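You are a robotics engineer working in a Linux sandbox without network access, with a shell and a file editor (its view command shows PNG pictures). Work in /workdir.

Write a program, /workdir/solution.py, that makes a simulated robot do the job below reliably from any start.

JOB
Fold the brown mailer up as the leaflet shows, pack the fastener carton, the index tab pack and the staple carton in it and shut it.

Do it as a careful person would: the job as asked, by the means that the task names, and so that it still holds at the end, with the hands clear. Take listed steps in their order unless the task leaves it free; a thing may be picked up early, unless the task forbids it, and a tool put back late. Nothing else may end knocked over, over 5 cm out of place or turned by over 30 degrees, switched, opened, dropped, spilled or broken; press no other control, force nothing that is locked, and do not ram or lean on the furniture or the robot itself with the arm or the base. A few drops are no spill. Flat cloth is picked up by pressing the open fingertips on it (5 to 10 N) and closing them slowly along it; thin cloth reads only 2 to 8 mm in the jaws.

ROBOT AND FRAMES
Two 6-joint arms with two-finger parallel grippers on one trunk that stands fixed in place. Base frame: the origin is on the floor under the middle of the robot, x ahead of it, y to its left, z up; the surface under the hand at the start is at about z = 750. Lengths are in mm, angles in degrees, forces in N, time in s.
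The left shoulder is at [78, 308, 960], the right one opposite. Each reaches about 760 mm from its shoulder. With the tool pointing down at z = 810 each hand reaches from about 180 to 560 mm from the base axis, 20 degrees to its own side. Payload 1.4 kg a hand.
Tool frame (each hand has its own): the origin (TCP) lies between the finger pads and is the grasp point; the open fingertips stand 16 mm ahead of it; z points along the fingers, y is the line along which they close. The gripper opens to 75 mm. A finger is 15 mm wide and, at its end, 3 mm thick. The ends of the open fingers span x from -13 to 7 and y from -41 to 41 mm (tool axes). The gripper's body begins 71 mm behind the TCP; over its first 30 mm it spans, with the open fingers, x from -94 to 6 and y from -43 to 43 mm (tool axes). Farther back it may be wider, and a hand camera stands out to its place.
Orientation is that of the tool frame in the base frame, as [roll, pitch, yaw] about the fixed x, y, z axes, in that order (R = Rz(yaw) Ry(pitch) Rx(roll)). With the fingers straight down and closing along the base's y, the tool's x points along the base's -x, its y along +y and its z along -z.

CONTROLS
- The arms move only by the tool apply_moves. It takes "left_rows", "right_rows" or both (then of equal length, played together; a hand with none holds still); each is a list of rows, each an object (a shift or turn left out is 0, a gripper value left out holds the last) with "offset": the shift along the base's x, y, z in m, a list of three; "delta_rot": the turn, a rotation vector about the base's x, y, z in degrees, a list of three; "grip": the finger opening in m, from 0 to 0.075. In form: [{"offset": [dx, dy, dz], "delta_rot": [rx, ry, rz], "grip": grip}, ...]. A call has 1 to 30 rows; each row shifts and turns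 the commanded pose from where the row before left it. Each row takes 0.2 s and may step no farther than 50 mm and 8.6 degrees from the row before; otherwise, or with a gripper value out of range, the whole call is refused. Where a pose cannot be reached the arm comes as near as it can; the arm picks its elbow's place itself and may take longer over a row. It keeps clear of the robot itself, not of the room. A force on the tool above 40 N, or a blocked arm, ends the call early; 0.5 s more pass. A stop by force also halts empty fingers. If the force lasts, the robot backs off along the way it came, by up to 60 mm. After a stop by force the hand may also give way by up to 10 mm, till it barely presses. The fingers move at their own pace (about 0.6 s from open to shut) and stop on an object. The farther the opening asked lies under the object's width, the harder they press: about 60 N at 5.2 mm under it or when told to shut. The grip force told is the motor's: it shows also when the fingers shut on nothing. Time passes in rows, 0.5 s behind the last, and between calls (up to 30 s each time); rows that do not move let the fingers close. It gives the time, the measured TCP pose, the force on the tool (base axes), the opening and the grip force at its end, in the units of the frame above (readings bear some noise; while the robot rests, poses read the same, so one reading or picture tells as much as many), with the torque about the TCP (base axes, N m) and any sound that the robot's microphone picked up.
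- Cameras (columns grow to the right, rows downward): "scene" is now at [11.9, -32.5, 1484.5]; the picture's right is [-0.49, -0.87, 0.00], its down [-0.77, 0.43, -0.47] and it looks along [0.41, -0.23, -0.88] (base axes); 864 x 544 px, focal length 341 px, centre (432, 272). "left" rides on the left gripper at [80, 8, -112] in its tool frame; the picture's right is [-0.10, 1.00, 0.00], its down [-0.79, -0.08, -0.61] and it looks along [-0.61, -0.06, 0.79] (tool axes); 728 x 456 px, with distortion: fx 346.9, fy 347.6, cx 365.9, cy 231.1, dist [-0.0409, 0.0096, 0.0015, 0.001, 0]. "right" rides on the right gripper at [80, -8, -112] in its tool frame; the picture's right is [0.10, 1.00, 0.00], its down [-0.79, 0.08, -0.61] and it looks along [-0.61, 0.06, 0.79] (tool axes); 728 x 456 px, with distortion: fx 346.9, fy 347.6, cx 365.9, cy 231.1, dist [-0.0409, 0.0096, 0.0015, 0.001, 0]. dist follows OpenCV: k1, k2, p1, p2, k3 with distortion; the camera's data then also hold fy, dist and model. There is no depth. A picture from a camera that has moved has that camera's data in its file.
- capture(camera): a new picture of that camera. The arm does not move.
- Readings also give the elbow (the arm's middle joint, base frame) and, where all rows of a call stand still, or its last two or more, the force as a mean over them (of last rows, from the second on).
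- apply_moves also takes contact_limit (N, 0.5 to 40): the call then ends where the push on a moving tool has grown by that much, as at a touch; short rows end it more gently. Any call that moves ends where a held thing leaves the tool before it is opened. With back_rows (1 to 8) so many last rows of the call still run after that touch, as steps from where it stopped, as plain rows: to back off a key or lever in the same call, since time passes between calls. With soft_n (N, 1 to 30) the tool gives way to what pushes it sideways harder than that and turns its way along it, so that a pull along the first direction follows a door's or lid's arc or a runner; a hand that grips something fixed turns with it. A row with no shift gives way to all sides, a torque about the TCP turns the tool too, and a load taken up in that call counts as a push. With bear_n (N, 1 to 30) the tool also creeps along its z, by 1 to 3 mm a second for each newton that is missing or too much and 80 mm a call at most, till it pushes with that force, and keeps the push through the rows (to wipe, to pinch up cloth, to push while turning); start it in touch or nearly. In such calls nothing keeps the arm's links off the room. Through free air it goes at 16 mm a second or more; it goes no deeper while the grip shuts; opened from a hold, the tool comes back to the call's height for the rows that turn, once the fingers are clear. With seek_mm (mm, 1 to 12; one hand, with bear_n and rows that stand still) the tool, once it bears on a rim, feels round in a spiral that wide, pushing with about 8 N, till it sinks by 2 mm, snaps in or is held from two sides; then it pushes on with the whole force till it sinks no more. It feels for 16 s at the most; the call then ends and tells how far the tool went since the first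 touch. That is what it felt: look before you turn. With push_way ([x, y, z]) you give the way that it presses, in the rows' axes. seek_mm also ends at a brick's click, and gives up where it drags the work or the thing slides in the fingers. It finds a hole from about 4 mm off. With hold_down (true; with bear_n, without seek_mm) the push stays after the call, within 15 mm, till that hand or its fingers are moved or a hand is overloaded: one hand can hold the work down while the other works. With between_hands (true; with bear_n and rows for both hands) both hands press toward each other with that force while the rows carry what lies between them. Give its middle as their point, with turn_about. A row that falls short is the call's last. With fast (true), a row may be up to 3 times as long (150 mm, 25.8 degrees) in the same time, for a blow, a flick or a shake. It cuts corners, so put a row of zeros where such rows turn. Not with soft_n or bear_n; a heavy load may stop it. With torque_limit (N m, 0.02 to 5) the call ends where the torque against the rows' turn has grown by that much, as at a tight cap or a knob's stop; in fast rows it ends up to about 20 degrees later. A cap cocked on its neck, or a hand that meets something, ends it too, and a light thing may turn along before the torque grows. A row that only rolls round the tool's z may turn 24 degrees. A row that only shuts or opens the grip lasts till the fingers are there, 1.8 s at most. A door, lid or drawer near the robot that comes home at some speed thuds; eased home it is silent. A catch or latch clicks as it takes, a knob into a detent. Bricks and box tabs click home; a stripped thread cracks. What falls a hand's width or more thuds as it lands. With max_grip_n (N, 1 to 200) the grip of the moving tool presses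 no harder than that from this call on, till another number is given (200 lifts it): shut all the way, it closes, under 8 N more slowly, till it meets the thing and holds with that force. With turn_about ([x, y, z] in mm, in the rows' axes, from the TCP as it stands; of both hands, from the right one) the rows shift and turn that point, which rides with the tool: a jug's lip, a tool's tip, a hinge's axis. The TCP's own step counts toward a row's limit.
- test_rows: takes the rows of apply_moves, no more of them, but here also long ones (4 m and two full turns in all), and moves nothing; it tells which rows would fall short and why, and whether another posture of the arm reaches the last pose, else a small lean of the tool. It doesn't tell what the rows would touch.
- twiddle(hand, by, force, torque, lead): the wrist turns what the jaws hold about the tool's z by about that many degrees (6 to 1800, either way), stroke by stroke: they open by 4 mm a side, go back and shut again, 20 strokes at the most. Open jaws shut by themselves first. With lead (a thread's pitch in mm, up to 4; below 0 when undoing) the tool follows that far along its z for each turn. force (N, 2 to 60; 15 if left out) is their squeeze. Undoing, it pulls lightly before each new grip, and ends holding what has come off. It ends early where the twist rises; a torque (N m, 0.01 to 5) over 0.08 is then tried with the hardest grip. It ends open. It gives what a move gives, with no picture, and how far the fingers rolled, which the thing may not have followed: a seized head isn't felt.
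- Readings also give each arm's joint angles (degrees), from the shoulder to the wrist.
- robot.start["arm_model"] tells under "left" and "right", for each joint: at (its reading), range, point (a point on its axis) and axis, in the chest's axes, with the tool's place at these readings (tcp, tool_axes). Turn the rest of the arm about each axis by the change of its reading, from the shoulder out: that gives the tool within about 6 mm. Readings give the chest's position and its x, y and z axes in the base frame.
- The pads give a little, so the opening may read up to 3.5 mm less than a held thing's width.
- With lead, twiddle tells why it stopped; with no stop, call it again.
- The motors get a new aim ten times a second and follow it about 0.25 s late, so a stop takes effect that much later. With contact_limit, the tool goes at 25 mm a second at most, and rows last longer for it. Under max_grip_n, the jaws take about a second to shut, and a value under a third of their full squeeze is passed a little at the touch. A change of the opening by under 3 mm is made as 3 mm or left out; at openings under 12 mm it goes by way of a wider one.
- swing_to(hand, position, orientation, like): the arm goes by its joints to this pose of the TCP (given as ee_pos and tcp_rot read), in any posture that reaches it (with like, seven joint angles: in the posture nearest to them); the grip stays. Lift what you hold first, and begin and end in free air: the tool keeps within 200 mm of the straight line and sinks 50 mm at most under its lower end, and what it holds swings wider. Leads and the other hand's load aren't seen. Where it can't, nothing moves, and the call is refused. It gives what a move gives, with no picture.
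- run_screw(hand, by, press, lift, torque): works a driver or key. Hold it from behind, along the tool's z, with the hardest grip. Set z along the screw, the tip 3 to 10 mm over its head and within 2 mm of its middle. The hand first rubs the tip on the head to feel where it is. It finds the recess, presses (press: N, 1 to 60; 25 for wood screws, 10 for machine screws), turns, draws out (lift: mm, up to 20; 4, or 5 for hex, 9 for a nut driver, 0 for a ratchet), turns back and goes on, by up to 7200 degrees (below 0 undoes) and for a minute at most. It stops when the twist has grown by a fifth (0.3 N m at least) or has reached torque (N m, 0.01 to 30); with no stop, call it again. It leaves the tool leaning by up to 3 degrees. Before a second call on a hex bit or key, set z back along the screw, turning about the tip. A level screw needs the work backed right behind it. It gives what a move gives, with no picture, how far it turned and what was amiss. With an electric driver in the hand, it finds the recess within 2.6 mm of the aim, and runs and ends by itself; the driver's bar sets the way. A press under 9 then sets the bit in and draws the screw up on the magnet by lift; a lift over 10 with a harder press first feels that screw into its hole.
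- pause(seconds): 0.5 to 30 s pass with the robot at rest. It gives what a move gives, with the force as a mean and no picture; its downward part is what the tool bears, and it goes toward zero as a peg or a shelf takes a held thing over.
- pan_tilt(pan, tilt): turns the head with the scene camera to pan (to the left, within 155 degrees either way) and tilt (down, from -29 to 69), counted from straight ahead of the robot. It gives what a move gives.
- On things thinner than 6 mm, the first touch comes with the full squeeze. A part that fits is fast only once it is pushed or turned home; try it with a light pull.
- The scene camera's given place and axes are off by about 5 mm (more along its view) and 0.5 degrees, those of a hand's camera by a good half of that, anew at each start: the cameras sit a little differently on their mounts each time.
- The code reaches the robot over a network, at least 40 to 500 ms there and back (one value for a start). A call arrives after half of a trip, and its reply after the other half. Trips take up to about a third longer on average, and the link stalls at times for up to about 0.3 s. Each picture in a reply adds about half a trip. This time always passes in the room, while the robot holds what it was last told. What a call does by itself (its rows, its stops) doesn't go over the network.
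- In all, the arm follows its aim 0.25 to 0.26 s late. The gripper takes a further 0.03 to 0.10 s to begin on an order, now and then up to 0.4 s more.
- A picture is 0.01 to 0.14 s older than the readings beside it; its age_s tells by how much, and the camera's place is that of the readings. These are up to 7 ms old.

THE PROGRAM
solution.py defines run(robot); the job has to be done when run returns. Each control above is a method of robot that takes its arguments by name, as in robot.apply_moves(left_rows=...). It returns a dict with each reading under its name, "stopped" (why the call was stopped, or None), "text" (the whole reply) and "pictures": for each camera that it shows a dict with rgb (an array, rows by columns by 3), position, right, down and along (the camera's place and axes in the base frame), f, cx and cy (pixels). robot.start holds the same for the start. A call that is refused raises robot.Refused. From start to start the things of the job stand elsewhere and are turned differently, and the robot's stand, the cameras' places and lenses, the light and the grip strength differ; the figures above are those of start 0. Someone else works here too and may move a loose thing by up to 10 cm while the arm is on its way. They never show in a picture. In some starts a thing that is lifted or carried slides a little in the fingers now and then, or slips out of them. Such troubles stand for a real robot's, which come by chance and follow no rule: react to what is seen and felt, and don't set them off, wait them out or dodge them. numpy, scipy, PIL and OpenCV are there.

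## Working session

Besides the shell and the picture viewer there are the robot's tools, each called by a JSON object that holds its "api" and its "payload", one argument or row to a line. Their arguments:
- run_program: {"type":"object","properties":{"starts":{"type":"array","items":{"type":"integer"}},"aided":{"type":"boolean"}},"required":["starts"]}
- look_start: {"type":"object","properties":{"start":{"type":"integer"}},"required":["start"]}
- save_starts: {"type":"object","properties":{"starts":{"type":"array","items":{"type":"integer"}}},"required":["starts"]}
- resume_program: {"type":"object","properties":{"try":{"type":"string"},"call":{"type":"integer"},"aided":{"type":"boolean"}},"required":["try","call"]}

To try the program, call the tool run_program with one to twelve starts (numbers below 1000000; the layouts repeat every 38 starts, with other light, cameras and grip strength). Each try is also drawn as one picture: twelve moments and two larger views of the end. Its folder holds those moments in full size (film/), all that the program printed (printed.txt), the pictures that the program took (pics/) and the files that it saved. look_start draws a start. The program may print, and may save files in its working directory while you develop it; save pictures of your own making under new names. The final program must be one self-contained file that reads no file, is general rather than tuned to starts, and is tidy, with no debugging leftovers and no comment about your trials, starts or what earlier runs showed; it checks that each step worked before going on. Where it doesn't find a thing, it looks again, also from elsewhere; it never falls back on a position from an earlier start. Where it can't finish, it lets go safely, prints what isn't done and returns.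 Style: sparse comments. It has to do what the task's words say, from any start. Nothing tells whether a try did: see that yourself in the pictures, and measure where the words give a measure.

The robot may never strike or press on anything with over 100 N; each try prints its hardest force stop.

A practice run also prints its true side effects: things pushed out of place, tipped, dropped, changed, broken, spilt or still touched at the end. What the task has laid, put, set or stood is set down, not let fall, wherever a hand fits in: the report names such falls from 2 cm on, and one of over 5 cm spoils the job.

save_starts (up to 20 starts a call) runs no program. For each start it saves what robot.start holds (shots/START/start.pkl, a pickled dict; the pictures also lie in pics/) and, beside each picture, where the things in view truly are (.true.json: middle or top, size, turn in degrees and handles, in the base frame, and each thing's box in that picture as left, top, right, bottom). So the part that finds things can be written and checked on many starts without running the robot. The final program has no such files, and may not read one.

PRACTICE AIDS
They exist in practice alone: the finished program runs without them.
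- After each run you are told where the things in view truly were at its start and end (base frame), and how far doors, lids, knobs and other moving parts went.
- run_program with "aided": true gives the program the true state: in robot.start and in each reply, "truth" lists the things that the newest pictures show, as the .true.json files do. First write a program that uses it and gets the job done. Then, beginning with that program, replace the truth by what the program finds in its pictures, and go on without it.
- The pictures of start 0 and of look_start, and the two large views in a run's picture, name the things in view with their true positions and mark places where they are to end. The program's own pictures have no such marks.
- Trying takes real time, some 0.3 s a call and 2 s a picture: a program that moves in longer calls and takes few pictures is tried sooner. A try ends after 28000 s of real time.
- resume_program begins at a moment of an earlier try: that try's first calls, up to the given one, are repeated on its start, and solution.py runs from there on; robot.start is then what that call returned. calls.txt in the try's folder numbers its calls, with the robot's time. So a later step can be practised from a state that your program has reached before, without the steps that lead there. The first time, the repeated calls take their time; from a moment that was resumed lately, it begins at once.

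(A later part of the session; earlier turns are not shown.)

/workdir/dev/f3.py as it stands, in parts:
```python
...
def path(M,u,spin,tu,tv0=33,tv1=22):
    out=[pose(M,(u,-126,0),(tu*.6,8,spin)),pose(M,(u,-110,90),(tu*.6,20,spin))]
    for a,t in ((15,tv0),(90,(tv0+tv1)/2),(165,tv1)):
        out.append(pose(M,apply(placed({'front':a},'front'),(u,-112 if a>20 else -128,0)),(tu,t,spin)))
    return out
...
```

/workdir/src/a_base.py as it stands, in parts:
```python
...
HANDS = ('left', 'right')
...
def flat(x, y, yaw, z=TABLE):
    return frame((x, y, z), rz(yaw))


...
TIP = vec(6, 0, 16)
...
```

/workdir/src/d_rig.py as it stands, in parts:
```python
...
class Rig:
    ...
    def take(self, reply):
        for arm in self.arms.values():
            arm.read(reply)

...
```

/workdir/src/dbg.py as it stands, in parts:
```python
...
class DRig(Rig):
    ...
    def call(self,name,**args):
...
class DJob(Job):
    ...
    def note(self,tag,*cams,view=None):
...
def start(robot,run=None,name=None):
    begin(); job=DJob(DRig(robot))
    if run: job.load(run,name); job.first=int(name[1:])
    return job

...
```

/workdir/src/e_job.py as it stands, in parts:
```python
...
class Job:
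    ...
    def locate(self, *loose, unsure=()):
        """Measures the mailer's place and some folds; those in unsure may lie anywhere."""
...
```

View /workdir/dev/v.png

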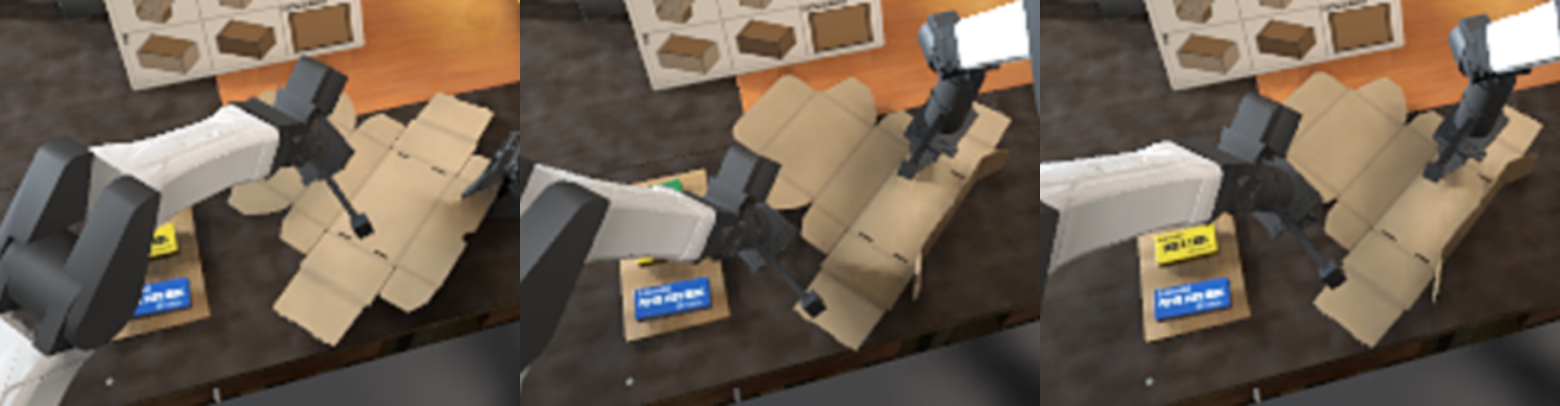

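```bash
cd /workdir && cat > solution.py <<'E'
import sys; sys.path.insert(0,'/workdir/src')
from dbg import *
def run(robot):
    job=start(robot,'085_start222','s2'); rig=job.rig; job.forces=True
    for h in HANDS: rig.arms[h].point=TIP
    rig.take(rig.call('pause',seconds=.5)); job.folds['base']=0; job.held={'right':'base'}
    job.M=flat(388,-245,-56); job.locate('back','front'); job.note('here','left','scene')
    print({k:v for k,v in robot.start.items() if k.startswith('left_')})
E
```

```text
(no output)
```

{"api": "resume_program", "payload": {
  "try": "084_start222",
  "call": 100,
  "aided": true
}}

```text
start 222: the program ran to its end; ended at 226 s after 4 calls; force stops 0; side effects: mailer is still touched; picture: runs/086_start222/film.png
truly, at the start (base frame, mm): brown mailer middle [364.0, -225.0, 751.0], turned -77.0 degrees; fastener carton middle [340.0, 140.0, 766.0], turned -93.0 degrees; brown mailer inside top [368.0, -224.0, 753.0], turned -77.0 degrees; index tab pack middle [425.0, 140.0, 766.0], turned -90.0 degrees; staple carton middle [510.0, 140.0, 766.0], turned -87.0 degrees; goods board middle [425.0, 140.0, 754.0], turned -90.0 degrees; brown mailer left inner wall middle [320.0, -26.0, 751.0], turned to 0.0 degrees (shut 90.0, open 0.0); brown mailer left wall top middle [328.0, -63.0, 751.0], turned to 0.0 degrees (shut 90.0, open 0.0); brown mailer left front ear middle [251.0, -131.0, 751.0], turned to -0.0 degrees (shut 90.0, open 0.0); brown mailer front wall middle [275.0, -244.0, 751.0], turned to 0.0 degrees (shut 90.0, open 0.0); brown mailer left outer wall middle [337.0, -100.0, 751.0], turned to -0.0 degrees (shut 90.0, open 0.0); brown mailer left back ear middle [428.0, -92.0, 751.0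], turned to 0.0 degrees (shut 90.0, open 0.0); brown mailer back wall middle [454.0, -205.0, 751.0], turned to -0.0 degrees (shut 90.0, open 0.0); brown mailer right front ear middle [301.0, -357.0, 751.0], turned to -0.0 degrees (shut 90.0, open 0.0); stationery drawer middle [364.0, 150.0, 637.0], slid to 0.0 (shut 0.0, open 270.0); brown mailer right outer wall middle [392.0, -349.0, 751.0], turned to -0.0 degrees (shut 90.0, open 0.0)
truly, at the end (base frame, mm): brown mailer middle [407.0, -233.0, 751.0], turned -50.0 degrees; fastener carton middle [340.0, 140.0, 766.0], turned -93.0 degrees; brown mailer inside top [410.0, -231.0, 753.0], turned -50.0 degrees; index tab pack middle [425.0, 140.0, 766.0], turned -90.0 degrees; staple carton middle [510.0, 140.0, 766.0], turned -87.0 degrees; brown mailer left back ear middle [401.0, -87.0, 759.0], turned to 1.3 degrees (shut 90.0, open 0.0); brown mailer back wall middle [477.0, -174.0, 759.0], turned to 11.7 degrees (shut 90.0, open 0.0); brown mailer right outer wall middle [490.0, -331.0, 752.0], turned to 0.1 degrees (shut 90.0, open 0.0); brown mailer left lid wing middle [475.0, -35.0, 777.0], turned to 0.1 degrees (shut 90.0, open 0.0); brown mailer right back ear middle [550.0, -263.0, 758.0], turned to 0.0 degrees (shut 90.0, open 0.0); brown mailer front wall middle [363.0, -270.0, 786.0], turned to 90.8 degrees (shut 90.0, open 0.0); brown mailer left wall top middle [300.0, -107.0, 752.0], turned to -0.0 degrees (shut 90.0, open 0.0); brown mailer left outer wall middle [324.0, -136.0, 752.0], turned to 0.0 degrees (shut 90.0, open 0.0); brown mailer left inner wall middle [276.0, -78.0, 752.0], turned to -0.0 degrees (shut 90.0, open 0.0); brown mailer right front ear middle [428.0, -364.0, 785.0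], turned to -26.8 degrees (shut 90.0, open 0.0); brown mailer right wall top middle [514.0, -360.0, 752.0], turned to -0.0 degrees (shut 90.0, open 0.0)
truly, parts that move: brown mailer left inner wall turns from 90 (shut) to 0 (open) degrees: 0 at the start, 0 to 0 on the way, -0 at the end; brown mailer left wall top turns from 90 (shut) to 0 (open) degrees: 0 at the start, 0 to 0 on the way, -0 at the end; brown mailer left front ear turns from 90 (shut) to 0 (open) degrees: -0 at the start, -55.1 to -0 on the way, -29.4 at the end; brown mailer front wall turns from 90 (shut) to 0 (open) degrees: 0 at the start, 0 to 154.1 on the way, 90.8 at the end; brown mailer left outer wall turns from 90 (shut) to 0 (open) degrees: -0 at the start, -0 to 3.6 on the way, 0 at the end; brown mailer left back ear turns from 90 (shut) to 0 (open) degrees: 0 at the start, 0 to 1.3 on the way, 1.3 at the end; brown mailer back wall turns from 90 (shut) to 0 (open) degrees: -0 at the start, -0 to 36.7 on the way, 11.7 at the end; brown mailer right front ear turns from 90 (shut) to 0 (open) degrees: -0 at the start, -50.4 to -0 on the way, -26.8 at the end
```

```bash
cd /workdir && cp old/solution_084.py solution.py; d=$(ls -d runs/086*); cat $d/out.txt | cut -c1-400; cat $d/printed.txt; ls $d
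```

```text
#90 225s located [ 398.7 -242.4] -51.7 back=11.8 front=89.2 0.79: M=407,-233,751 -50 t0 B=11.7 rfe=-26.8  L[-156.6   96.9   -2.1]o0 F[ 1.6  0.4 -1.4] R[39.9 43.6  2.8]o0 F[-0.1 -0.7  1.8]
#92 225s here: M=407,-233,751 -50 t0 B=11.7 rfe=-26.8  L[-153.5   98.4   -2.1]o0 F[ 1.6  0.3 -1.4] R[38.5 30.5  2.8]o0 F[-0.1 -0.7  1.8]
{'left_ee_pos': [385.2, -39.8, 763.5], 'left_tcp_rot': [-152.6, 9.8, -146.9], 'left_contact_force': [0.1, -0.9, -2.1], 'left_ft_torque': [0.02, 0.01, 0.03], 'left_opening': 0.0, 'left_grip_force': 0.0, 'left_joint angles': [41.7, 39.8, 0.0, 110.0, 1.3, 91.5, 72.1], 'left_elbow': [201.1, 174.1, 1162.9]}
calls.txt
film
film.png
out.txt
pics
printed.txt
solution.py
v_090_located_scene.jpg
v_090_located_scene.pkl
v_091_here_left.jpg
v_091_here_left.pkl
v_092_here_scene.jpg
v_092_here_scene.pkl
```

```bash
cd /workdir && sed -n '/^class Arm/,/def move/p' solution.py; sed -n 926,993p solution.py; sed -n 1056,1079p solution.py
```

```text
class Arm:
    """What is known of one arm: its joints' offsets, play and friction, and its camera's seat."""
    PLAY = vec(.3, .05, 0, .1, .18, .08)

    def __init__(self, hand, reply):
        self.hand = hand
        self.offset = np.zeros(6)
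        self.mount = camera_mount(hand)
        self.way, self.rub, self.bias, self.trim = np.zeros((4, 6))
        self.read(reply)
        self.stay()
        self.grip = self.opening
        self.point = vec(2, 0, 16)

    def stay(self):
        self.command, self.aim, self.push = self.reading, self.q.copy(), np.zeros(3)

    def read(self, reply):
        h = self.hand
        self.reading = frame(reply[h + '_ee_pos'],
                             Rotation.from_euler('xyz', reply[h + '_tcp_rot'], degrees=True).as_matrix())
        self.q = inverse(h, self.reading)
        self.opening = reply[h + '_opening']

    def true_joints(self, q):
        return q + self.offset - self.PLAY * self.way

    @property
    def pose(self):
        return forward(self.hand, self.true_joints(self.q))

    @property
    def goal(self):
        return forward(self.hand, self.aim + self.offset)

    @property
    def short(self):
        """The way from the working point to its goal."""
        return apply(self.goal, self.point) - apply(self.pose, self.point)

    def joints_for(self, T):
        return inverse(self.hand, T) - self.offset

    @property
    def miss(self):
        return self.aim + self.offset - self.true_joints(self.q)

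    def lead(self, q, way):
        """How far each joint's command has to run ahead of it; friction and sag grow with its load."""
        upper, fore, hand = sind(q[1]), cosd(q[1] + q[2] - 104), cosd(q[1] + q[2] + q[3] - 90)
        load = vec(0, upper + .55 * fore + .2 * hand, fore + .3 * hand, hand, 0, 0)
        friction = vec(.43, .41, .22, 1.26, 1.03, 1) + vec(0, 1.14, .85, .34, 0, 0) * np.abs(load)
        return way * (friction + self.rub + self.PLAY) - vec(0, .19, .24, 0, 0, 0) * load + self.bias + self.trim

    def learn(self):
        """After a way through free air, splits what each joint missed into a lasting and a passing part."""
        miss = np.clip(self.miss, -1, 1) * (np.abs(self.way) == 1)
        self.rub, self.bias, self.trim = self.rub + .04 * miss * self.way, self.bias + .06 * miss, .45 * miss


# ---------------------------------------------------------------- the mailer
# Its frame: u to the right, v to the back, the origin under the middle of its base.
# The base's own fold is how far it is tipped up about its back crease.

def arc(centre, r, a0, a1, n=5):
    return [(centre[0] + r * cosd(a), centre[1] + r * sind(a)) for a in np.linspace(a0, a1, n)]


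def mirrored(points):
    return [(-u, v) for u, v in points[::-1]]


SIDE = {1: 'right', -1: 'left'}
EAR = [(89.9, 60.5), (140, 61), (143.3, 64.5), (143.3, 109), (118, 123.7), (89.9, 124.3)]
WING = [(82, 128), (92, 130.5), (105, 136.5), (118, 147), (130, 160), (142, 177), (142, 209), (82, 231)]
FLAP = [(78, 237.8)] + arc((62, 283.9), 16, 0, 90)


class Panel:
    """A stiff piece of the blank; it folds up about a line that lies `far` along `out`."""

    def __init__(self, parent, out, far, outline):
        self.parent, self.outline = parent, np.array(outline, float)
        self.out = vec(*out, 0)
        self.pivot = self.out * far + vec(0, 0, CARD / 2)

    def fold(self, angle):
        R = rx(angle * self.out[1]) if self.out[1] else ry(-angle * self.out[0])
        return frame(self.pivot - R @ self.pivot, R)

    def sides(self):
        """Both ends and the outward normal of each side."""
        A, B = self.outline, np.roll(self.outline, -1, 0)
        N = (B - A)[:, ::-1] * (1, -1) / np.linalg.norm(B - A, axis=1, keepdims=True)
        return A, B, N


def panels():
    def box(u0, u1, v0, v1):
        return [(u0, v0), (u1, v0), (u1, v1), (u0, v1)]

    found = {'base': Panel(None, (0, -1), -57.5, box(-93.2, 93.2, -57.5, 57.5)),
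             'front': Panel('base', (0, -1), 57.5, box(-89.9, 89.9, -126.2, -57.5)),
             'back': Panel('base', (0, 1), 57.5, box(-89.9, 89.9, 57.5, 126.6)),
             'lid': Panel('back', (0, 1), 126.6, box(-82, 82, 126.6, 237.8)),
             'flap': Panel('lid', (0, 1), 237.8, FLAP + mirrored(FLAP))}
    for s, side in SIDE.items():
        for name, parent, far, outline in (
                ('front ear', 'front', 89.9, [(u, -v) for u, v in EAR[::-1]]),
                ('back ear', 'back', 89.9, EAR),
                ('wing', 'lid', 82, WING),
                ('outer', 'base', 93.2, box(93.2, 162.3, -59, 59)),
                ('top', side + ' outer', 162.3, box(162.3, 169.1, -54.5, 54.5)),
                ('inner', side + ' top', 169.1, [(169.1, -54.5), (234.5, -52.5), (234.5, 52.5), (169.1, 54.5)])):
            found[f'{side} {name}'] = Panel(parent, (s, 0), far, outline if s > 0 else mirrored(outline))
    return found


PANELS = panels()


def placed(folds, name):
    """The frame that takes a panel from its place in the flat blank to where the folds put it."""
    panel = PANELS[name]
    T = panel.fold(folds.get(name, 0))
    return T if panel.parent is None else placed(folds, panel.parent) @ T


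def astride(heading, flip=1):
    """Jaws on both faces of a flat panel, the fingers pointing along it."""
    z, y = vec(cosd(heading), sind(heading), 0), vec(0, 0, flip)
    return np.c_[np.cross(y, z), y, z]


# ---------------------------------------------------------------- pictures

def sample(img, uv, border=None):
    shape = uv.shape[:-1]
    uv = uv.reshape(1, -1, 2) if uv.ndim == 2 else uv
    how = dict(borderMode=cv2.BORDER_REPLICATE) if border is None else dict(borderValue=border)
    out = cv2.remap(img, uv.astype(np.float32), None, cv2.INTER_LINEAR, **how)
    return out.reshape(shape + img.shape[2:])


class View:
    """A picture with its camera; T is the best known pose, told the one that the robot gave."""

    def __init__(self, name, data):
        self.name = name
        self.rgb = data['rgb']
        self.h, self.w = self.rgb.shape[:2]
        u, _, vt = np.linalg.svd(np.array([data['right'], data['down'], data['along']], float).T)
        self.T = self.told = frame(data['position'], u @ vt)
        self.f = vec(data['f'], data.get('fy', data['f']))
        self.centre = vec(data['cx'], data['cy'])
        self.dist = vec(*data.get('dist', [0] * 5))
        self.soft = cv2.GaussianBlur(self.rgb.astype(np.float32), (0, 0), 0.7)
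        self.hidden = np.zeros((self.h, self.w), np.float32)

    def project(self, P, T=None):
        T = self.T if T is None else T
        c = (P - T[:3, 3]) @ T[:3, :3]
        z = np.maximum(c[..., 2], 1e-3)
        x, y = c[..., 0] / z, c[..., 1] / z
        k1, k2, p1, p2, k3 = self.dist
        r2 = np.minimum(x * x + y * y, 3)
        k = 1 + r2 * (k1 + r2 * (k2 + r2 * k3))
        xy = np.stack([x * k + 2 * p1 * x * y + p2 * (r2 + 2 * x * x),
                       y * k + p1 * (r2 + 2 * y * y) + 2 * p2 * x * y], -1)
        return np.clip(xy * self.f + self.centre, -9000, 9000)

    def on_level(self, uv, z):
        K = np.array([[self.f[0], 0, self.centre[0]], [0, self.f[1], self.centre[1]], [0, 0, 1]])
        n = cv2.undistortPoints(np.asarray(uv, float).reshape(-1, 1, 2), K, self.dist).reshape(-1, 2)
        d = np.c_[n, np.ones(len(n))] @ self.T[:3, :3].T
        return self.T[:3, 3] + d * ((z - self.T[2, 3]) / d[:, 2:])

    def shows(self, uv):
        inside = (uv > 3).all(-1) & (uv < (self.w - 4, self.h - 4)).all(-1)
        return inside & (sample(self.hidden, uv) < .5)

    def hide(self, solids, grow, T=None):
        mask = np.zeros((self.h, self.w), np.uint8)
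        for P in solids:
            cv2.fillConvexPoly(mask, cv2.convexHull(self.project(P, T).astype(np.int32)), 1)
        mask = cv2.dilate(mask, np.ones((2 * grow + 1,) * 2, np.uint8))
        self.hidden = np.maximum(self.hidden, mask)

    def from_above(self, T, us, vs):
        """The picture laid out on the plane of the frame T; rows run along vs."""
        U, V = np.meshgrid(us, vs)
        return sample(self.soft, self.project(apply(T, np.stack([U, V, 0 * U], -1))), 0)

    def colour_at(self, P):
        uv = self.project(P)
        uv = uv[self.shows(uv)]
        if len(uv) < 5:
            raise Trouble('the mailer is out of sight')
        return np.median(sample(self.soft, uv), 0)

    def likeness(self, colour, shaded=False):
        """How much each pixel looks like the card; in shade it is darker and warmer."""
        d = np.log(self.soft + 6) - np.log(colour + 6).astype(np.float32)
        light = d.mean(-1)
        tint = d - light[..., None]
        like = np.exp(-(tint ** 2).sum(-1) / (2 * .13 ** 2)) * np.clip((light + 1.1) / .6, 0, 1)
        if shaded:
            warm = np.exp(-((tint - (.13, 0, -.13)) ** 2).sum(-1) / (2 * .09 ** 2))
            like = np.maximum(like, warm * np.interp(light, (-1.55, -1.25, -.6, -.3), (0, 1, 1, 0)))
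        return like.astype(np.float32)

    def learn_card(self, colour):
        self.log, self.like = np.log(self.soft + 6), self.likeness(colour, shaded=True)


# ---------------------------------------------------------------- the flat blank

NOTCH = arc((0, -126.2), 10, 90, 0) + [(89, -126.2)]
SLOTS = [[(84.5, v), (84.5, v + 22), (88.3, v + 22), (88.3, v), (84.5, v)] for v in (19.5, -41.5)]
RIM = [NOTCH, [(u, -v) for u, v in EAR[:0:-1]], [(145, -59), (162, -59)],
       [(164, -54.5), (234.5, -52.5), (234.5, -43)], [(234.5, -18), (234.5, 18)],
       [(234.5, 43), (234.5, 52.5), (164, 54.5)], [(162, 59), (145, 59)], EAR[1:], WING[1:], [(78, 242)] + FLAP[1:] + [(0, 299.9)]]


def edge_points(chains, step=4):
    """Points along the right half's cut edges and their mirror images, with outward normals."""
    points, normals = [], []
    for chain in chains:
        for a, b in zip(np.array(chain[:-1], float), np.array(chain[1:], float)):
            n = max(1, round(np.linalg.norm(b - a) / step))
            t = unit(b - a)
            for k in range(n):
                p = a + (b - a) * (k + .5) / n
                for s in (1, -1):
                    points.append((s * p[0], p[1], CARD))
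                    normals.append((s * t[1], -t[0], 0))
    return np.array(points), np.array(normals)


BLANK_EDGE, BLANK_NORMAL = edge_points(RIM + SLOTS)
BLANK_FACE = np.array([(u, v, CARD) for u in range(-70, 71, 10) for v in range(-100, 220, 10)], float)


def spot_blank(view):
    """Rough pose of the flat blank, by its outline in a top view of the desk."""
    step = 4.
    xs, ys = np.arange(-150, 1100, step), np.arange(-850, 700, step)
    top = view.from_above(flat(0, 0, 0, TABLE + CARD), xs, ys)
    light = np.log(top[..., 1] + top[..., 2] + 12)
    n = 85
    best = (-np.inf,)
    for yaw in np.arange(-180, 180, 3.):
        stencil = np.zeros((2 * n + 1,) * 2, np.float32)
        for s in (1, -1):
            ij = np.rint((BLANK_EDGE - 6 * s * BLANK_NORMAL) @ rz(yaw).T / step).astype(int) + n
            np.add.at(stencil, (ij[:, 1], ij[:, 0]), s)
        score = cv2.matchTemplate(light, stencil, cv2.TM_CCORR)
        j, i = np.unravel_index(score.argmax(), score.shape)
        best = max(best, (score[j, i], xs[i + n], ys[j + n], yaw))
    return flat(*best[1:])


def swing_onto_blank(view, M, like, span=72):
    """Turns a camera's pose till the blank's outline roughly covers what the picture shows."""
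    like = np.where(view.hidden > 0, np.nan, cv2.GaussianBlur(like, (0, 0), 3)).astype(np.float32)
    steps = np.arange(-span, span + 1, 4.)
    shifts = np.stack(np.meshgrid(steps, steps), -1).reshape(-1, 1, 2)
    inner, outer = (apply(M, (BLANK_EDGE + s * BLANK_NORMAL)[::3]) for s in (-4, 4))
    best = (-np.inf,)
    for roll in (-5, -2.5, 0, 2.5, 5):
        T = view.T @ frame(R=rz(roll))
        a, b = (sample(like, view.project(P, T)[None] + shifts, np.nan) for P in (inner, outer))
        score = np.nansum(a - b, 1)
        best = max(best, (score.max(), roll, *shifts[score.argmax(), 0]))
    _, roll, du, dv = best
    tilt = np.degrees(vec(.9 * dv, -.85 * du, 0) / view.f[0])
    return view.T @ frame(R=rz(roll) @ from_rotvec(tilt))


def find_edges(view, like, colour, uv, normal, reach):
    """For each point, how far along its normal the card ends, and whether an end was seen."""
    s = np.arange(-reach - 2, reach + 2.1, .5)
    line = uv[:, None] + normal[:, None] * s[None, :, None]
    card, rgb = sample(like, line), sample(view.soft, line)
    strength = np.linalg.norm(rgb[:, 2:-6] - rgb[:, 6:-2], axis=-1) / np.linalg.norm(colour)
    strength *= np.clip(card[:, :-8] - .7 * card[:, 8:], 0, 1) * (sample(view.hidden, line)[:, 4:-4] < .5)
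    s = s[4:-4]
    i, k = np.arange(len(uv)), np.argmax(strength * (1 - .4 * (s / reach) ** 2), 1)
    slope = np.linalg.norm(rgb[:, 3:-5] - rgb[:, 5:-3], axis=-1)
    w = np.maximum(slope - .5 * slope[i, k][:, None], 0) * (np.abs(s[None] - s[k][:, None]) <= 2)
    return (w * s).sum(1) / (w.sum(1) + 1e-9), (strength[i, k] > .06) & (k > 0) & (k < len(s) - 1)


def fit_blank(view, M, reaches, rough=False):
    """The camera's pose relative to the flat blank, and the share of its outline that agrees."""
    colour = view.colour_at(apply(M, BLANK_FACE))
    like = view.likeness(colour)
    T = inv(M) @ (swing_onto_blank(view, M, like) if rough else view.T)
    for reach in reaches:
        uv = view.project(BLANK_EDGE, T)
        seen = view.shows(uv)
        if seen.sum() < 40:
            return T, 0.
        P, N, uv = BLANK_EDGE[seen], BLANK_NORMAL[seen], uv[seen]
        along = view.project(P + np.cross((0, 0, .5), N), T) - uv
        normal = along[:, ::-1] * (1, -1) / (np.linalg.norm(along, axis=1, keepdims=True) + 1e-9)
        normal *= np.sign((normal * (view.project(P + .5 * N, T) - uv)).sum(1, keepdims=True))
        d, found = find_edges(view, like, colour, uv, normal, reach)
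        target = uv + normal * d[:, None]
        # Far edges crowd together in the picture; in a wide search they count only by their length there.
        weight = found * (np.minimum(np.linalg.norm(along, axis=1), 1) if reach > 5 else 1)
        for _ in range(4):
            def miss(x):
                moved = frame(T[:3, 3] + x[:3], from_rotvec(x[3:]) @ T[:3, :3])
                return ((target - view.project(P, moved)) * normal).sum(1)
            r = miss(np.zeros(6))
            J = np.array([(r - miss(e)) / .05 for e in .05 * np.eye(6)]).T
            w = weight / (1 + (r / max(.5, reach / 4)) ** 2)
            x = np.linalg.solve(J.T @ (J * w[:, None]) + np.diag([.02] * 3 + [.3] * 3), J.T @ (w * r))
            T = frame(T[:3, 3] + x[:3], from_rotvec(x[3:]) @ T[:3, :3])
    return T, (found & (np.abs(r) < 1)).mean()


def find_fingertips(view, opening):
    """Where the two fingertips stand out against the card: (tool point, pixel) pairs."""
    mount = camera_mount(view.name)
    grey = view.soft.sum(-1)
    found = []
    for s in (1, -1):
        tip = vec(6, s * (opening / 2 + 1.5), 15.3)
< truncated lines 331-418 >
...orm(along, axis=1, keepdims=True) + 1e-9)
        self.normal *= np.sign((self.normal * (view.project(P + across)[keep] - self.uv)).sum(1, keepdims=True))
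        self.view = view

    def strength(self, s):
        """How much each point's surroundings, s pixels farther out, look like the card's edge."""
        view = self.view
        line = self.uv[:, None] + self.normal[:, None] * np.asarray(s, float)[None, :, None]
        step = self.normal[:, None]
        a, b = sample(view.log, line - step), sample(view.log, line + step)
        inside, outside = sample(view.like, line - 2 * step), sample(view.like, line + 2 * step)
        cut = np.linalg.norm(a - b, axis=-1) * (sample(view.hidden, line) < .5)
        return cut * np.where(self.clear[:, None], np.clip(inside - .7 * outside, 0, 1), inside * outside)

    def find(self, reach):
        s = np.arange(-reach - 1, reach + 1.1, .5)
        e = self.strength(s)
        i, k = np.arange(len(e)), np.argmax(e * (1 - .4 * (s / reach) ** 2), 1)
        w = np.maximum(e - .6 * e[i, k][:, None], 0) * (np.abs(s[None] - s[k][:, None]) <= 2)
        self.target = self.uv + self.normal * ((w * s).sum(1) / (w.sum(1) + 1e-9))[:, None]
        self.found = (e[i, k] > .05) & (k > 0) & (k < len(s) - 1)

    def miss(self, F):
        return ((self.target - self.view.project(carried(F[self.owner], self.local))) * self.normal).sum(1)

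    def score(self):
        return (np.clip(self.strength((-.7, 0, .7)).max(1) / .15, 0, 1) - .4).sum() if len(self.uv) else 0


def family(name):
    return [name] + [n for child, panel in PANELS.items() if panel.parent == name for n in family(child)]


def fit_mailer(view, M, folds, loose, reaches=(8, 6, 4, 3, 2)):
    """Fits the mailer's place and the folds named in loose to a picture; also gives the share of edges that agree."""
    spread = vec(8, 8, 4, *[6] * len(loose))

    def state(x):
        return M @ frame((x[0], x[1], 0), rz(x[2])), {**folds, **{n: folds[n] + d for n, d in zip(loose, x[3:])}}

    x = 0 * spread
    for reach in reaches:
        edges = Edges(view, *state(x))
        if not len(edges.uv):
            raise Trouble('the mailer is out of sight')
        edges.find(reach)
        r = edges.miss(frames_of(*state(x)))
        J = np.array([(r - edges.miss(frames_of(*state(x + d)))) / .05 for d in .05 * np.eye(len(x))]).T
        step = 0 * x
        for _ in range(4):
            w = edges.found / (1 + ((r - J @ step) / max(.5, reach / 4)) ** 2)
            step = np.linalg.solve(J.T @ (J * w[:, None]) + np.diag(spread ** -2), J.T @ (w * r) - x / spread ** 2)
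        x = x + step
    return *state(x), (edges.found & (np.abs(r - J @ step) < 1)).mean()


def seek_mailer(view, M, folds):
    """Rough place of a mailer that has been moved, by its outline."""
    edges = Edges(view, M, folds)
    P = carried(frames_of(np.eye(4), folds)[edges.owner], edges.local)[edges.clear][::2]
    across, like = 3 * edges.normal[edges.clear][::2], cv2.GaussianBlur(view.like, (0, 0), 2)
    steps = np.arange(-140, 141, 7.)
    shifts = np.array([[(x, y, 0)] for x in steps for y in steps])
    best = (-np.inf,)
    for turn in range(-32, 33, 4):
        uv = view.project(apply(M @ frame(R=rz(turn)), P) + shifts)
        score = (sample(like, uv - across) - sample(like, uv + across)).sum(1)
        best = max(best, (score.max(), turn, score.argmax()))
    return shifted(M @ frame(R=rz(best[1])), shifts[best[2], 0])


def guesses(name):
    """The ways that a fold may lie, with those that go along with it."""
    if name == 'back':
        return [{'base': a * tipped, 'back': a} for tipped, most in ((0, 100), (1, 60)) for a in range(0, most, 3)]
    if name.endswith('outer'):
        return [dict(zip(family(name), way)) for way in ((0, 0, 0), (6, 3, 3), (25, 5, 5), (50, 5, 5), (50, 55, 60), (90, 90, 90))]
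    if name == 'lid':
        return [{'lid': a, 'flap': np.interp(a, (70, 84), (63, 90))} for a in range(-9, 100, 3)]
    return [{name: a} for a in range(-39, 125, 3)]


# ---------------------------------------------------------------- the goods

# Each carton's size, and sums of red, green and blue that are positive for its colour.
GOODS = {'fastener carton': ((100, 42, 17), [(-.5, -.5, .76), (0, -1, .9)]),
         'index tab pack': ((85, 45, 16), [(-1.5, 2.23, -1), (1, -.88, 0)]),
         'staple carton': ((65, 38, 16), [(-1, .86, 0), (0, .93, -1)])}
BOARD = 8
COMPASS = np.array([(cosd(a), sind(a)) for a in range(0, 360, 10)])


def corners(size):
    return np.array([(a * size[0] / 2, b * size[1] / 2, c * size[2]) for a in (-1, 1) for b in (-1, 1) for c in (0, 1)])


def coloured(rgb, name):
    return (rgb @ np.transpose(GOODS[name][1]) > 2).all(-1)


def find_carton(view, name, level, near, within):
    """The frame of a lying carton's underside, by the outline of its colour; None where it doesn't show."""
    size = GOODS[name][0]
    mask = coloured(view.soft, name) & (view.hidden < .5)
    mask = cv2.morphologyEx(mask.astype(np.uint8), cv2.MORPH_OPEN, np.ones((2, 2), np.uint8))
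    glare = (view.soft[..., 2] > 140) & (view.soft[..., 2] > .88 * view.soft[..., 0])
    best = (4.5, None)
    for joined, bridge in ((mask, 3), (mask | glare, 3), (mask, 9), (mask, 19)):
        labels = cv2.connectedComponents(cv2.dilate(joined, np.ones((bridge, bridge), np.uint8)))[1] * mask
        for k in 1 + np.flatnonzero(np.bincount(labels.ravel())[1:] > 40):
            hull = cv2.convexHull(np.argwhere(labels == k)[:, ::-1].astype(np.float32))[:, 0] - .5
            centre, (a, b), turn = cv2.minAreaRect(view.on_level(hull, level + size[2])[:, :2].astype(np.float32))
            farthest = hull[(hull @ COMPASS.T).argmax(0)]
            free = view.shows(farthest + 3 * COMPASS)
            if not (.7 < max(a, b) / size[0] < 1.6 and .6 < min(a, b) / size[1] < 2 and free.sum() > 20
                    and np.linalg.norm(np.subtract(centre, near)) < within):
                continue

            def miss(x):
                r = (view.project(apply(flat(*x, level), corners(size))) @ COMPASS.T).max(0) - (farthest * COMPASS).sum(1) - .5
                return np.where(r > 0, r / 2, r)[free]

            fit = least_squares(miss, (*centre, turn + 90 * (b > a)), loss='soft_l1', f_scale=.7)
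            misfit = np.abs(fit.fun).mean() * np.linalg.norm(view.T[:3, 3] - (*centre, level)) / view.f[0]
            if misfit < best[0]:
                best = (misfit, flat(*fit.x, level))
    return best[1]


# ---------------------------------------------------------------- moving the arms

class To:
    """A place on a hand's way: the tool's pose, the opening, the push (N) and the speed (mm a second)."""

    def __init__(self, T, grip=None, push=(0, 0, 0), speed=120):
        self.T, self.grip, self.push, self.speed = T, grip, vec(*push), speed


def route(A, stops, about):
    rows = []
    for B in stops:
        grip = A.grip if B.grip is None else B.grip
        pace = B.speed / 5
        far = np.linalg.norm(apply(B.T, about) - apply(A.T, about))
        n = int(np.ceil(max(1, far / pace, gap(A.T, B.T)[1] / min(7, pace / 1.5), abs(grip - A.grip) / max(pace, 12),
                            np.linalg.norm(B.push - A.push) / max(pace / 2, 2.5))))
        rows += [To(blend(A.T, B.T, t, about), A.grip + (grip - A.grip) * t, A.push + (B.push - A.push) * t)
                 for t in np.arange(1, n + 1) / n]
        A = rows[-1]
    return rows


class Rig:
    def __init__(self, robot):
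        self.robot = robot
        self.arms = {h: Arm(h, robot.start) for h in HANDS}
        self.clicks = 0
        self.squeeze = 200
        self.sightings = []
        self.tips = []
        self.scene_error = np.eye(4)
        self.misfit = np.inf

    def call(self, name, **args):
        try:
            reply = getattr(self.robot, name)(**args)
        except self.robot.Refused as refusal:
            for arm in self.arms.values():
                arm.stay()
            raise Trouble(f'{name} was refused: {refusal}') from None
        self.clicks += sum(line.count('click') for line in reply['text'].split('\n') if line.startswith('heard'))
        return reply

    def here(self, hand):
        arm = self.arms[hand]
        return To(arm.goal, arm.grip, arm.push)

    def play(self, paths):
        """Plays rows of (true pose, grip) with each joint led by its friction."""
        n = max(map(len, paths.values()))
        plans = {}
        for h, path in paths.items():
            arm = self.arms[h]
            aim, way, plan = arm.aim, arm.way, []
            for row in path + path[-1:] * (n - len(path)):
                q = arm.joints_for(row.T)
                if slack(q) < -1:
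                    raise Trouble(f'the {h} arm cannot reach {row.T[:3, 3].round()} (joints {q.round()})')
                way = np.clip(way + (q - aim) / .12, -1, 1)
                aim = q
                plan.append((aim, way, row.grip, row.push))
            plans[h] = plan
        self.send(plans)

    def send(self, plans):
        """Plays steps of (joints, way, grip, push); where a thing merely slips from the jaws, it goes on."""
        rows, steps = {h: [] for h in plans}, []
        for k, step in enumerate(zip(*plans.values())):
            targets = {}
            for h, (aim, way, _, push) in zip(plans, step):
                arm = self.arms[h]
                q = aim + arm.lead(aim, way) + give(h, aim + arm.offset, push, arm.point)
                q = np.clip(q, LIMITS[:, 0] + (1, 1, -4, .5, .5, .5), LIMITS[:, 1] - .5)
                targets[h] = forward(h, q)
            parts = int(max(np.ceil(max(np.divide(gap(self.arms[h].command, T), (49, 8.4)))) for h, T in targets.items()))
            parts = max(parts, 1)
            steps += [k] * parts
            for h, (aim, way, grip, push) in zip(plans, step):
                arm = self.arms[h]
                row = {'offset': ((targets[h][:3, 3] - arm.command[:3, 3]) / parts / 1000).tolist(),
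                       'delta_rot': (to_rotvec(targets[h][:3, :3] @ arm.command[:3, :3].T) / parts).tolist(),
                       'grip': float(np.clip(grip, 0, 75)) / 1000}
                rows[h] += [row] * parts
                arm.command, arm.aim, arm.way, arm.grip, arm.push = targets[h], aim, way, grip, push
        reached = True
        for a in range(0, len(steps), 30):
            reply = self.call('apply_moves', **{h + '_rows': r[a:a + 30] for h, r in rows.items()}, max_grip_n=self.squeeze)
            self.take(reply)
            why = reply['stopped']
            slipped = why and re.search(r'row (\d+).*left the tool', why)
            if slipped:
                k = steps[a + int(slipped[1]) - 1]
                for arm in self.arms.values():
                    arm.command = arm.reading
                still = {h: [(arm.aim, arm.way, arm.grip, arm.push)] * (steps[-1] + 1) for h, arm in self.arms.items()}
                return self.send({h: plan[k:] for h, plan in {**still, **plans}.items()})
            if why:
                for arm in self.arms.values():
                    arm.stay()
                raise Trouble(why)
            for far, turned in re.findall(r'short by ([\d.]+) mm and ([\d.]+) deg', reply['text']):
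                reached &= float(far) < 12 and float(turned) < 6
        if not reached:
            raise Trouble('a pose was out of reach')

    def take(self, reply):
        for arm in self.arms.values():
            arm.read(reply)

    def move(self, hand, *stops):

        spread = np.r_[np.tile([1.2, 1, 1, 3, 2.5, 2.5, 3, 3, 3, .4, .4, .4], 2), np.tile([7, 7, .6], len(guesses))]

        def residuals(x):
            blanks, offsets, seats = unpack(x)
            r = [x / spread]
            for h, q, T, k in self.sightings:
                E = inv(forward(h, q + offsets[h])) @ blanks[k] @ T @ inv(seats[h])
                r += [E[:3, 3] / .8, to_rotvec(E[:3, :3]) / .25]
            for view, tip, uv in self.tips:
                r.append((view.project(tip, seats[view.name]) - uv) / .7)
            return np.concatenate(r)

        x = 0 * spread
        for _ in range(4):
            r, step = residuals(x), 0 * x
            J = np.array([(residuals(x + d) - r) / .01 for d in .01 * np.eye(len(x))]).T
            for _ in range(12):
                w = (1 + (r + J @ step) ** 2) ** -.5
                step = -np.linalg.solve(J.T @ (J * w[:, None]), J.T @ (w * r))
            x = x + step
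        blanks, offsets, seats = unpack(x)
        for h, arm in self.arms.items():
            arm.offset, arm.mount = offsets[h], seats[h]
        self.misfit = np.percentile(np.abs(residuals(x)[len(x):]), 80)
        return blanks[-1]

    def wait(self, seconds):
        self.take(self.call('pause', seconds=seconds))


# ---------------------------------------------------------------- the job

PARK = {'left': leaning('left', (250, 450, 960)), 'right': leaning('right', (250, -450, 960))}
OTHER = {'left': 'right', 'right': 'left'}
MIDDLE = vec(2, 0, 16)
PALM = vec(6, 0, -71)
CLEAR = 100
SET_TIME = 8
CARTON_LEAN = 32
HOLD_LEAN = 38

# Where the mailer is put for each stage, so that both arms reach what they need.
FLAT_YAW = -52
HELD_YAW = {'right': -85, 'left': -93}
WALL_PLACE = flat(392, -102, -93)
PACK_PLACE = flat(374, -130, -70)
WING_PLACE = {1: flat(395, -105, -108), -1: flat(412, -125, -83)}
LID_PLACE = flat(395, -105, -82)


def reach_of(hand, p):
    return np.hypot(p[0] - 60, p[1] - (300 if hand == 'left' else -300))


def at_ease(hand, T):
    q = inverse(hand, T)
    return slack(q) > 10 and q[2] > 54


def lean_for(hand, p, least=0, roll=0):
    """The least lean at which a hand's fingertips get to p with the joints well off their stops."""
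    return next((a for a in range(least, 40, 2) if at_ease(hand, leaning(hand, p, a, roll, TIP))), 40)


def near(A, B, far, turned):
    return (np.array(gap(A, B)) < (far, turned)).all()

                M = rig.calibrate(self.places)
                count += 1
        self.park(hand)
        return M, count

    def survey(self):
        """Finds the blank and uses it as a target to calibrate both arms."""
        rig = self.rig
        for turn in (0, 20, -20):
            M, view, seen = self.find_blank()
            kept = len(rig.sightings), len(rig.tips), len(self.places)
            X = view.told @ inv(seen)
            self.places.append(flat(X[0, 3], X[1, 3], yaw_of(X)))
            M, left = self.sight('left', M, turn)
            M, right = self.sight('right', M, turn)
            _, again, still = self.find_blank()
            if min(left, right) >= 3 and gap(X, again.told @ inv(still))[0] < 8 and rig.misfit < 2:
                rig.scene_error = inv(again.told) @ M @ still
                self.M = M
                self.card = again.colour_at(apply(again.T @ inv(still), BLANK_FACE))
                return
            del rig.sightings[kept[0]:], rig.tips[kept[1]:], self.places[kept[2]:]
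        raise Trouble('the mailer could not be measured')
```

View /workdir/runs/086_start222/v_091_here_left.jpg

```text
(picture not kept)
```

```bash
cd /workdir && paste <(sed -n 60,88p runs/084_start222/calls.txt) <(sed -n 61,90p runs/085_start222/calls.txt); head -3 runs/084_start222/calls.txt; grep -h '!!' runs/*/out.txt | grep -vE "FORCE|heard" | sed -E 's/[0-9.]+/N/g' | cut -c1-220 | sort | uniq -c | sort -rn | head -20; grep -n "    def peel" -A50 solution.py; grep -n "    def crease(" -A36 solution.py
```

```text
60 129.2 s apply_moves	61 129.9 s pan_tilt
61 130.3 s pan_tilt	62 130.0 s capture
62 130.3 s capture	63 135.6 s apply_moves
63 135.9 s apply_moves	64 139.4 s apply_moves
64 139.7 s apply_moves	65 139.5 s capture
65 142.7 s apply_moves	66 142.7 s apply_moves
66 144.3 s apply_moves	67 144.3 s apply_moves
67 145.3 s apply_moves	68 145.3 s apply_moves
68 146.2 s apply_moves	69 146.3 s apply_moves
69 147.2 s apply_moves	70 147.2 s apply_moves
70 148.4 s apply_moves	71 148.4 s apply_moves
71 150.0 s apply_moves	72 150.2 s apply_moves
72 155.9 s apply_moves	73 156.2 s apply_moves
73 158.5 s pause	74 158.8 s pause
74 158.6 s capture	75 158.9 s capture
75 160.1 s apply_moves	76 160.4 s apply_moves
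76 163.1 s apply_moves	77 163.4 s apply_moves
77 165.7 s apply_moves	78 166.1 s apply_moves
78 167.9 s apply_moves	79 168.4 s apply_moves
79 172.7 s apply_moves	80 173.2 s apply_moves
80 177.8 s apply_moves	81 178.4 s apply_moves
81 186.4 s pause	82 187.0 s pause
82 189.2 s apply_moves	83 189.8 s apply_moves
83 190.4 s apply_moves	84 190.9 s apply_moves
84 193.0 s apply_moves	85 193.5 s apply_moves
85 196.0 s apply_moves	86 196.5 s apply_moves
86 201.3 s apply_moves	87 201.9 s apply_moves
87 201.4 s capture	88 202.0 s capture
88 204.8 s apply_moves	89 205.6 s apply_moves
	90 209.2 s apply_moves
1 4.2 s apply_moves
2 5.4 s pan_tilt
3 5.4 s capture
    379    !! N stops so far: N, the hardest at N N
    251    !! N stopped in row N (right hand): the held thing left the tool; the commanded pose is now the measured one
    106    !! N stops so far: N
     98    !! N stopped in row N (left hand): the held thing left the tool; the commanded pose is now the measured one
     19    !! N stopped in row N (left hand): the arm was blocked (hand on something outside); the commanded pose is now the measured one
      5    !! N stops so far: N, the hardest at N N stopped in row N (left hand): the held thing left the tool; the commanded pose is now the measured one
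      5    !! N left hand out of reach, approached as far as the arm can: row N (row N: the arm would meet the other arm; short by N mm and N degrees)
      4    !! N stopped in row N (left hand): the force on the tool passed its limit at N N (the readings are from after the stop); the commanded pose is now the measured one
      3    !! N stops so far: N stopped in row N (left hand): the arm was blocked (hand on something outside); the commanded pose is now the measured one
      3    !! N stopped in row N (left hand): the arm was blocked; the commanded pose is now the measured one
      3    !! N right hand out of reach, approached as far as the arm can: row N (row N: the arm would meet the robot's body; short by N mm and N degrees)
      3    !! N left hand out of reach, approached as far as the arm can: row N (row N: the arm can't take that pose from this posture; short by N mm and N degrees)
      2    !! N stops so far: N, the hardest at N N stopped in row N (left hand): the force on the tool passed its limit at N N (the readings are from after the stop); the commanded pose is now the measured one
      2    !! N right hand out of reach, approached as far as the arm can: row N (row N: the arm would meet the other arm; short by N mm and N degrees)
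      1    !! N the right forearm leant on something, up to N N
      1    !! N the left forearm leant on something, up to N N
      1    !! N stops so far: N, the hardest at N N stopped in row N (right hand): the force on the tool passed its limit at N N (the readings are from after the stop); the commanded pose is now the measured one
      1    !! N stops so far: N stopped in row N (right hand): the arm was blocked; the commanded pose is now the measured one
      1    !! N stops so far: N stopped in row N (right hand): the arm was blocked (hand on something outside); the commanded pose is now the measured one
      1    !! N stops so far: N stopped in row N (left hand): the arm was blocked; the commanded pose is now the measured one
1363:    def peel(self, u, force=7.5, angle=40):
1364-        """Tips the front half up by the friction of a fingertip on its cut edge; it stays a little off the table."""
1365-        rig, edge, R = self.rig, vec(u, -126.2, 0), stance(6, 4.5, -6)
1366-        base, pin = PANELS['base'], rig.here('left')
1367-        out, lever = base.out, (edge - base.pivot) @ base.out
1368-        rig.arms['right'].point = vec(6, -32, 16)
1369-
1370-        def braced(share):
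1371-            return To(pin.T, push=pin.push + self.M[:3, :3] @ (share * force * out), speed=10)
1372-
1373-        def pressing(a, speed):
1374-            T = base.fold(a)
1375-            push = T[:3, :3] @ (-force * out + (0, 0, min(a / 7, 1.4)))
1376-            return self.to('right', apply(T, edge), rx(-a / 2) @ R, push=push, speed=speed)
1377-
1378-        def tipped(view):
1379-            fits = [fit_mailer(view, self.M, {**self.folds, 'base': a, 'back': a, 'front': a / 4}, ('base', 'back', 'front'))[:2]
1380-                    for a in (0, angle - 3)]
1381-            return max(fits, key=lambda fit: Edges(view, *fit).score())[1]['base'] > angle / 2
1382-
1383-        self.over('right', self.to('right', edge + 8 * out, R, 64))
1384-        for _ in range(4):
1385-            if self.folds['back'] > 3.5:
1386-                return
1387-            rig.move('right', self.to('right', edge + 7 * out + (0, 0, 8), R, speed=90))
1388-            rig.settle('right')
1389-            rig.move('right', self.to('right', edge + 5 * out, R, push=(0, 0, -5), speed=18))
1390-            rig.both({'right': [self.to('right', edge, R, push=-force * out + (0, 0, -5), speed=5)], 'left': [braced(.6)]})
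1391-            view = None
1392-            if (edge - self.where('right')) @ out < 9:
1393-                rig.move('right', pressing(0, 5), pressing(250 / lever, 6), pressing(600 / lever, 12),
1394-                         *[pressing(a, lever / 4.5) for a in np.linspace(600 / lever, angle, 7)[1:]])
1395-                rig.wait(SET_TIME / 4)
1396-                view = self.picture()
1397-            rig.both({'right': [To(rig.arms['right'].goal, speed=12)], 'left': [braced(0)]})
1398-            rig.move('right', self.to('right', edge + 9 * out + (0, 0, 10), rx(17) @ R, speed=50))
1399-            if view and tipped(view):
1400-                self.folds['back'] = 13
1401-                return
1402-            self.locate(unsure=('back',))
1403-            self.folds['base'] = 0
1404-        raise Trouble('the card does not come off the table')
1405-
1406-    def crease_front_wall(self):
1407-        rig, u, spot, stand = self.rig, 52, (-35, 35), (26, 7, 80)
1408-
1409-        def pose(a):
1410-            return stance(-14, np.interp(a, (20, 150), (35, 20)), 0)
1411-
1412-        if self.folds['front'] > 75:
1413-            return
1330:    def crease(self, hand, name, spot, pose, moment, start, most, last=1, z=0, watched=False):
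1331-        """Folds a panel nearly flat and holds it there, so that it springs back to about a right angle.
1332-
1333-        A fingertip pushes on its outer face; its spot and pose depend on the angle. A watched fold adapts the push
1334-        step by step and follows the mailer where the holding hand gives way."""
1335-        rig, holder = self.rig, self.rig.arms[OTHER[hand]]
1336-        grasp = inv(holder.pose) @ self.M
1337-
1338-        def stop(a, share=1):
1339-            p, inward = self.spot(name, *spot(a), a, z)
1340-            lever = (vec(*spot(a), 0) - PANELS[name].pivot) @ PANELS[name].out
1341-            return self.to(hand, p, pose(a), push=share * moment / lever * inward, speed=50)
1342-
1343-        def track():
1344-            if watched:
1345-                X = holder.pose @ grasp
1346-                self.M = flat(X[0, 3], X[1, 3], yaw_of(X))
1347-
1348-        angles, added = np.linspace(start, most, 12), 0
1349-        stepwise = watched & (angles < 125)
1350-        for a in angles[stepwise]:
1351-            added = rig.follow(hand, stop(a), unit(stop(a).push), np.clip(added, -.8, 1.2), within=7)
1352-            track()
1353-        rig.move(hand, *[stop(a, np.interp(a, (most - 30, most), (1, last))) for a in angles[~stepwise]])
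1354-        rig.wait(SET_TIME)
1355-        rig.move(hand, *[stop(a, share) for a, share in ((most - 15, .8), (130, .5), (110, .2), (90, 0), (78, 0))])
1356-        track()
1357-        self.folds[name] = 93
1358-        self.rise(hand)
1359-        self.park(hand)
1360-
1361-    # ------------------------------------------------------------ front wall and ears
1362-
1363-    def peel(self, u, force=7.5, angle=40):
1364-        """Tips the front half up by the friction of a fingertip on its cut edge; it stays a little off the table."""
1365-        rig, edge, R = self.rig, vec(u, -126.2, 0), stance(6, 4.5, -6)
1366-        base, pin = PANELS['base'], rig.here('left')
```

```bash
cd /workdir && cat > solution.py <<'E'
def run(robot):
    print(robot.start['stopped']); print(robot.start['text'])
    r=robot.pause(seconds=.5); print(r['text'])
E
```

```text
(no output)
```

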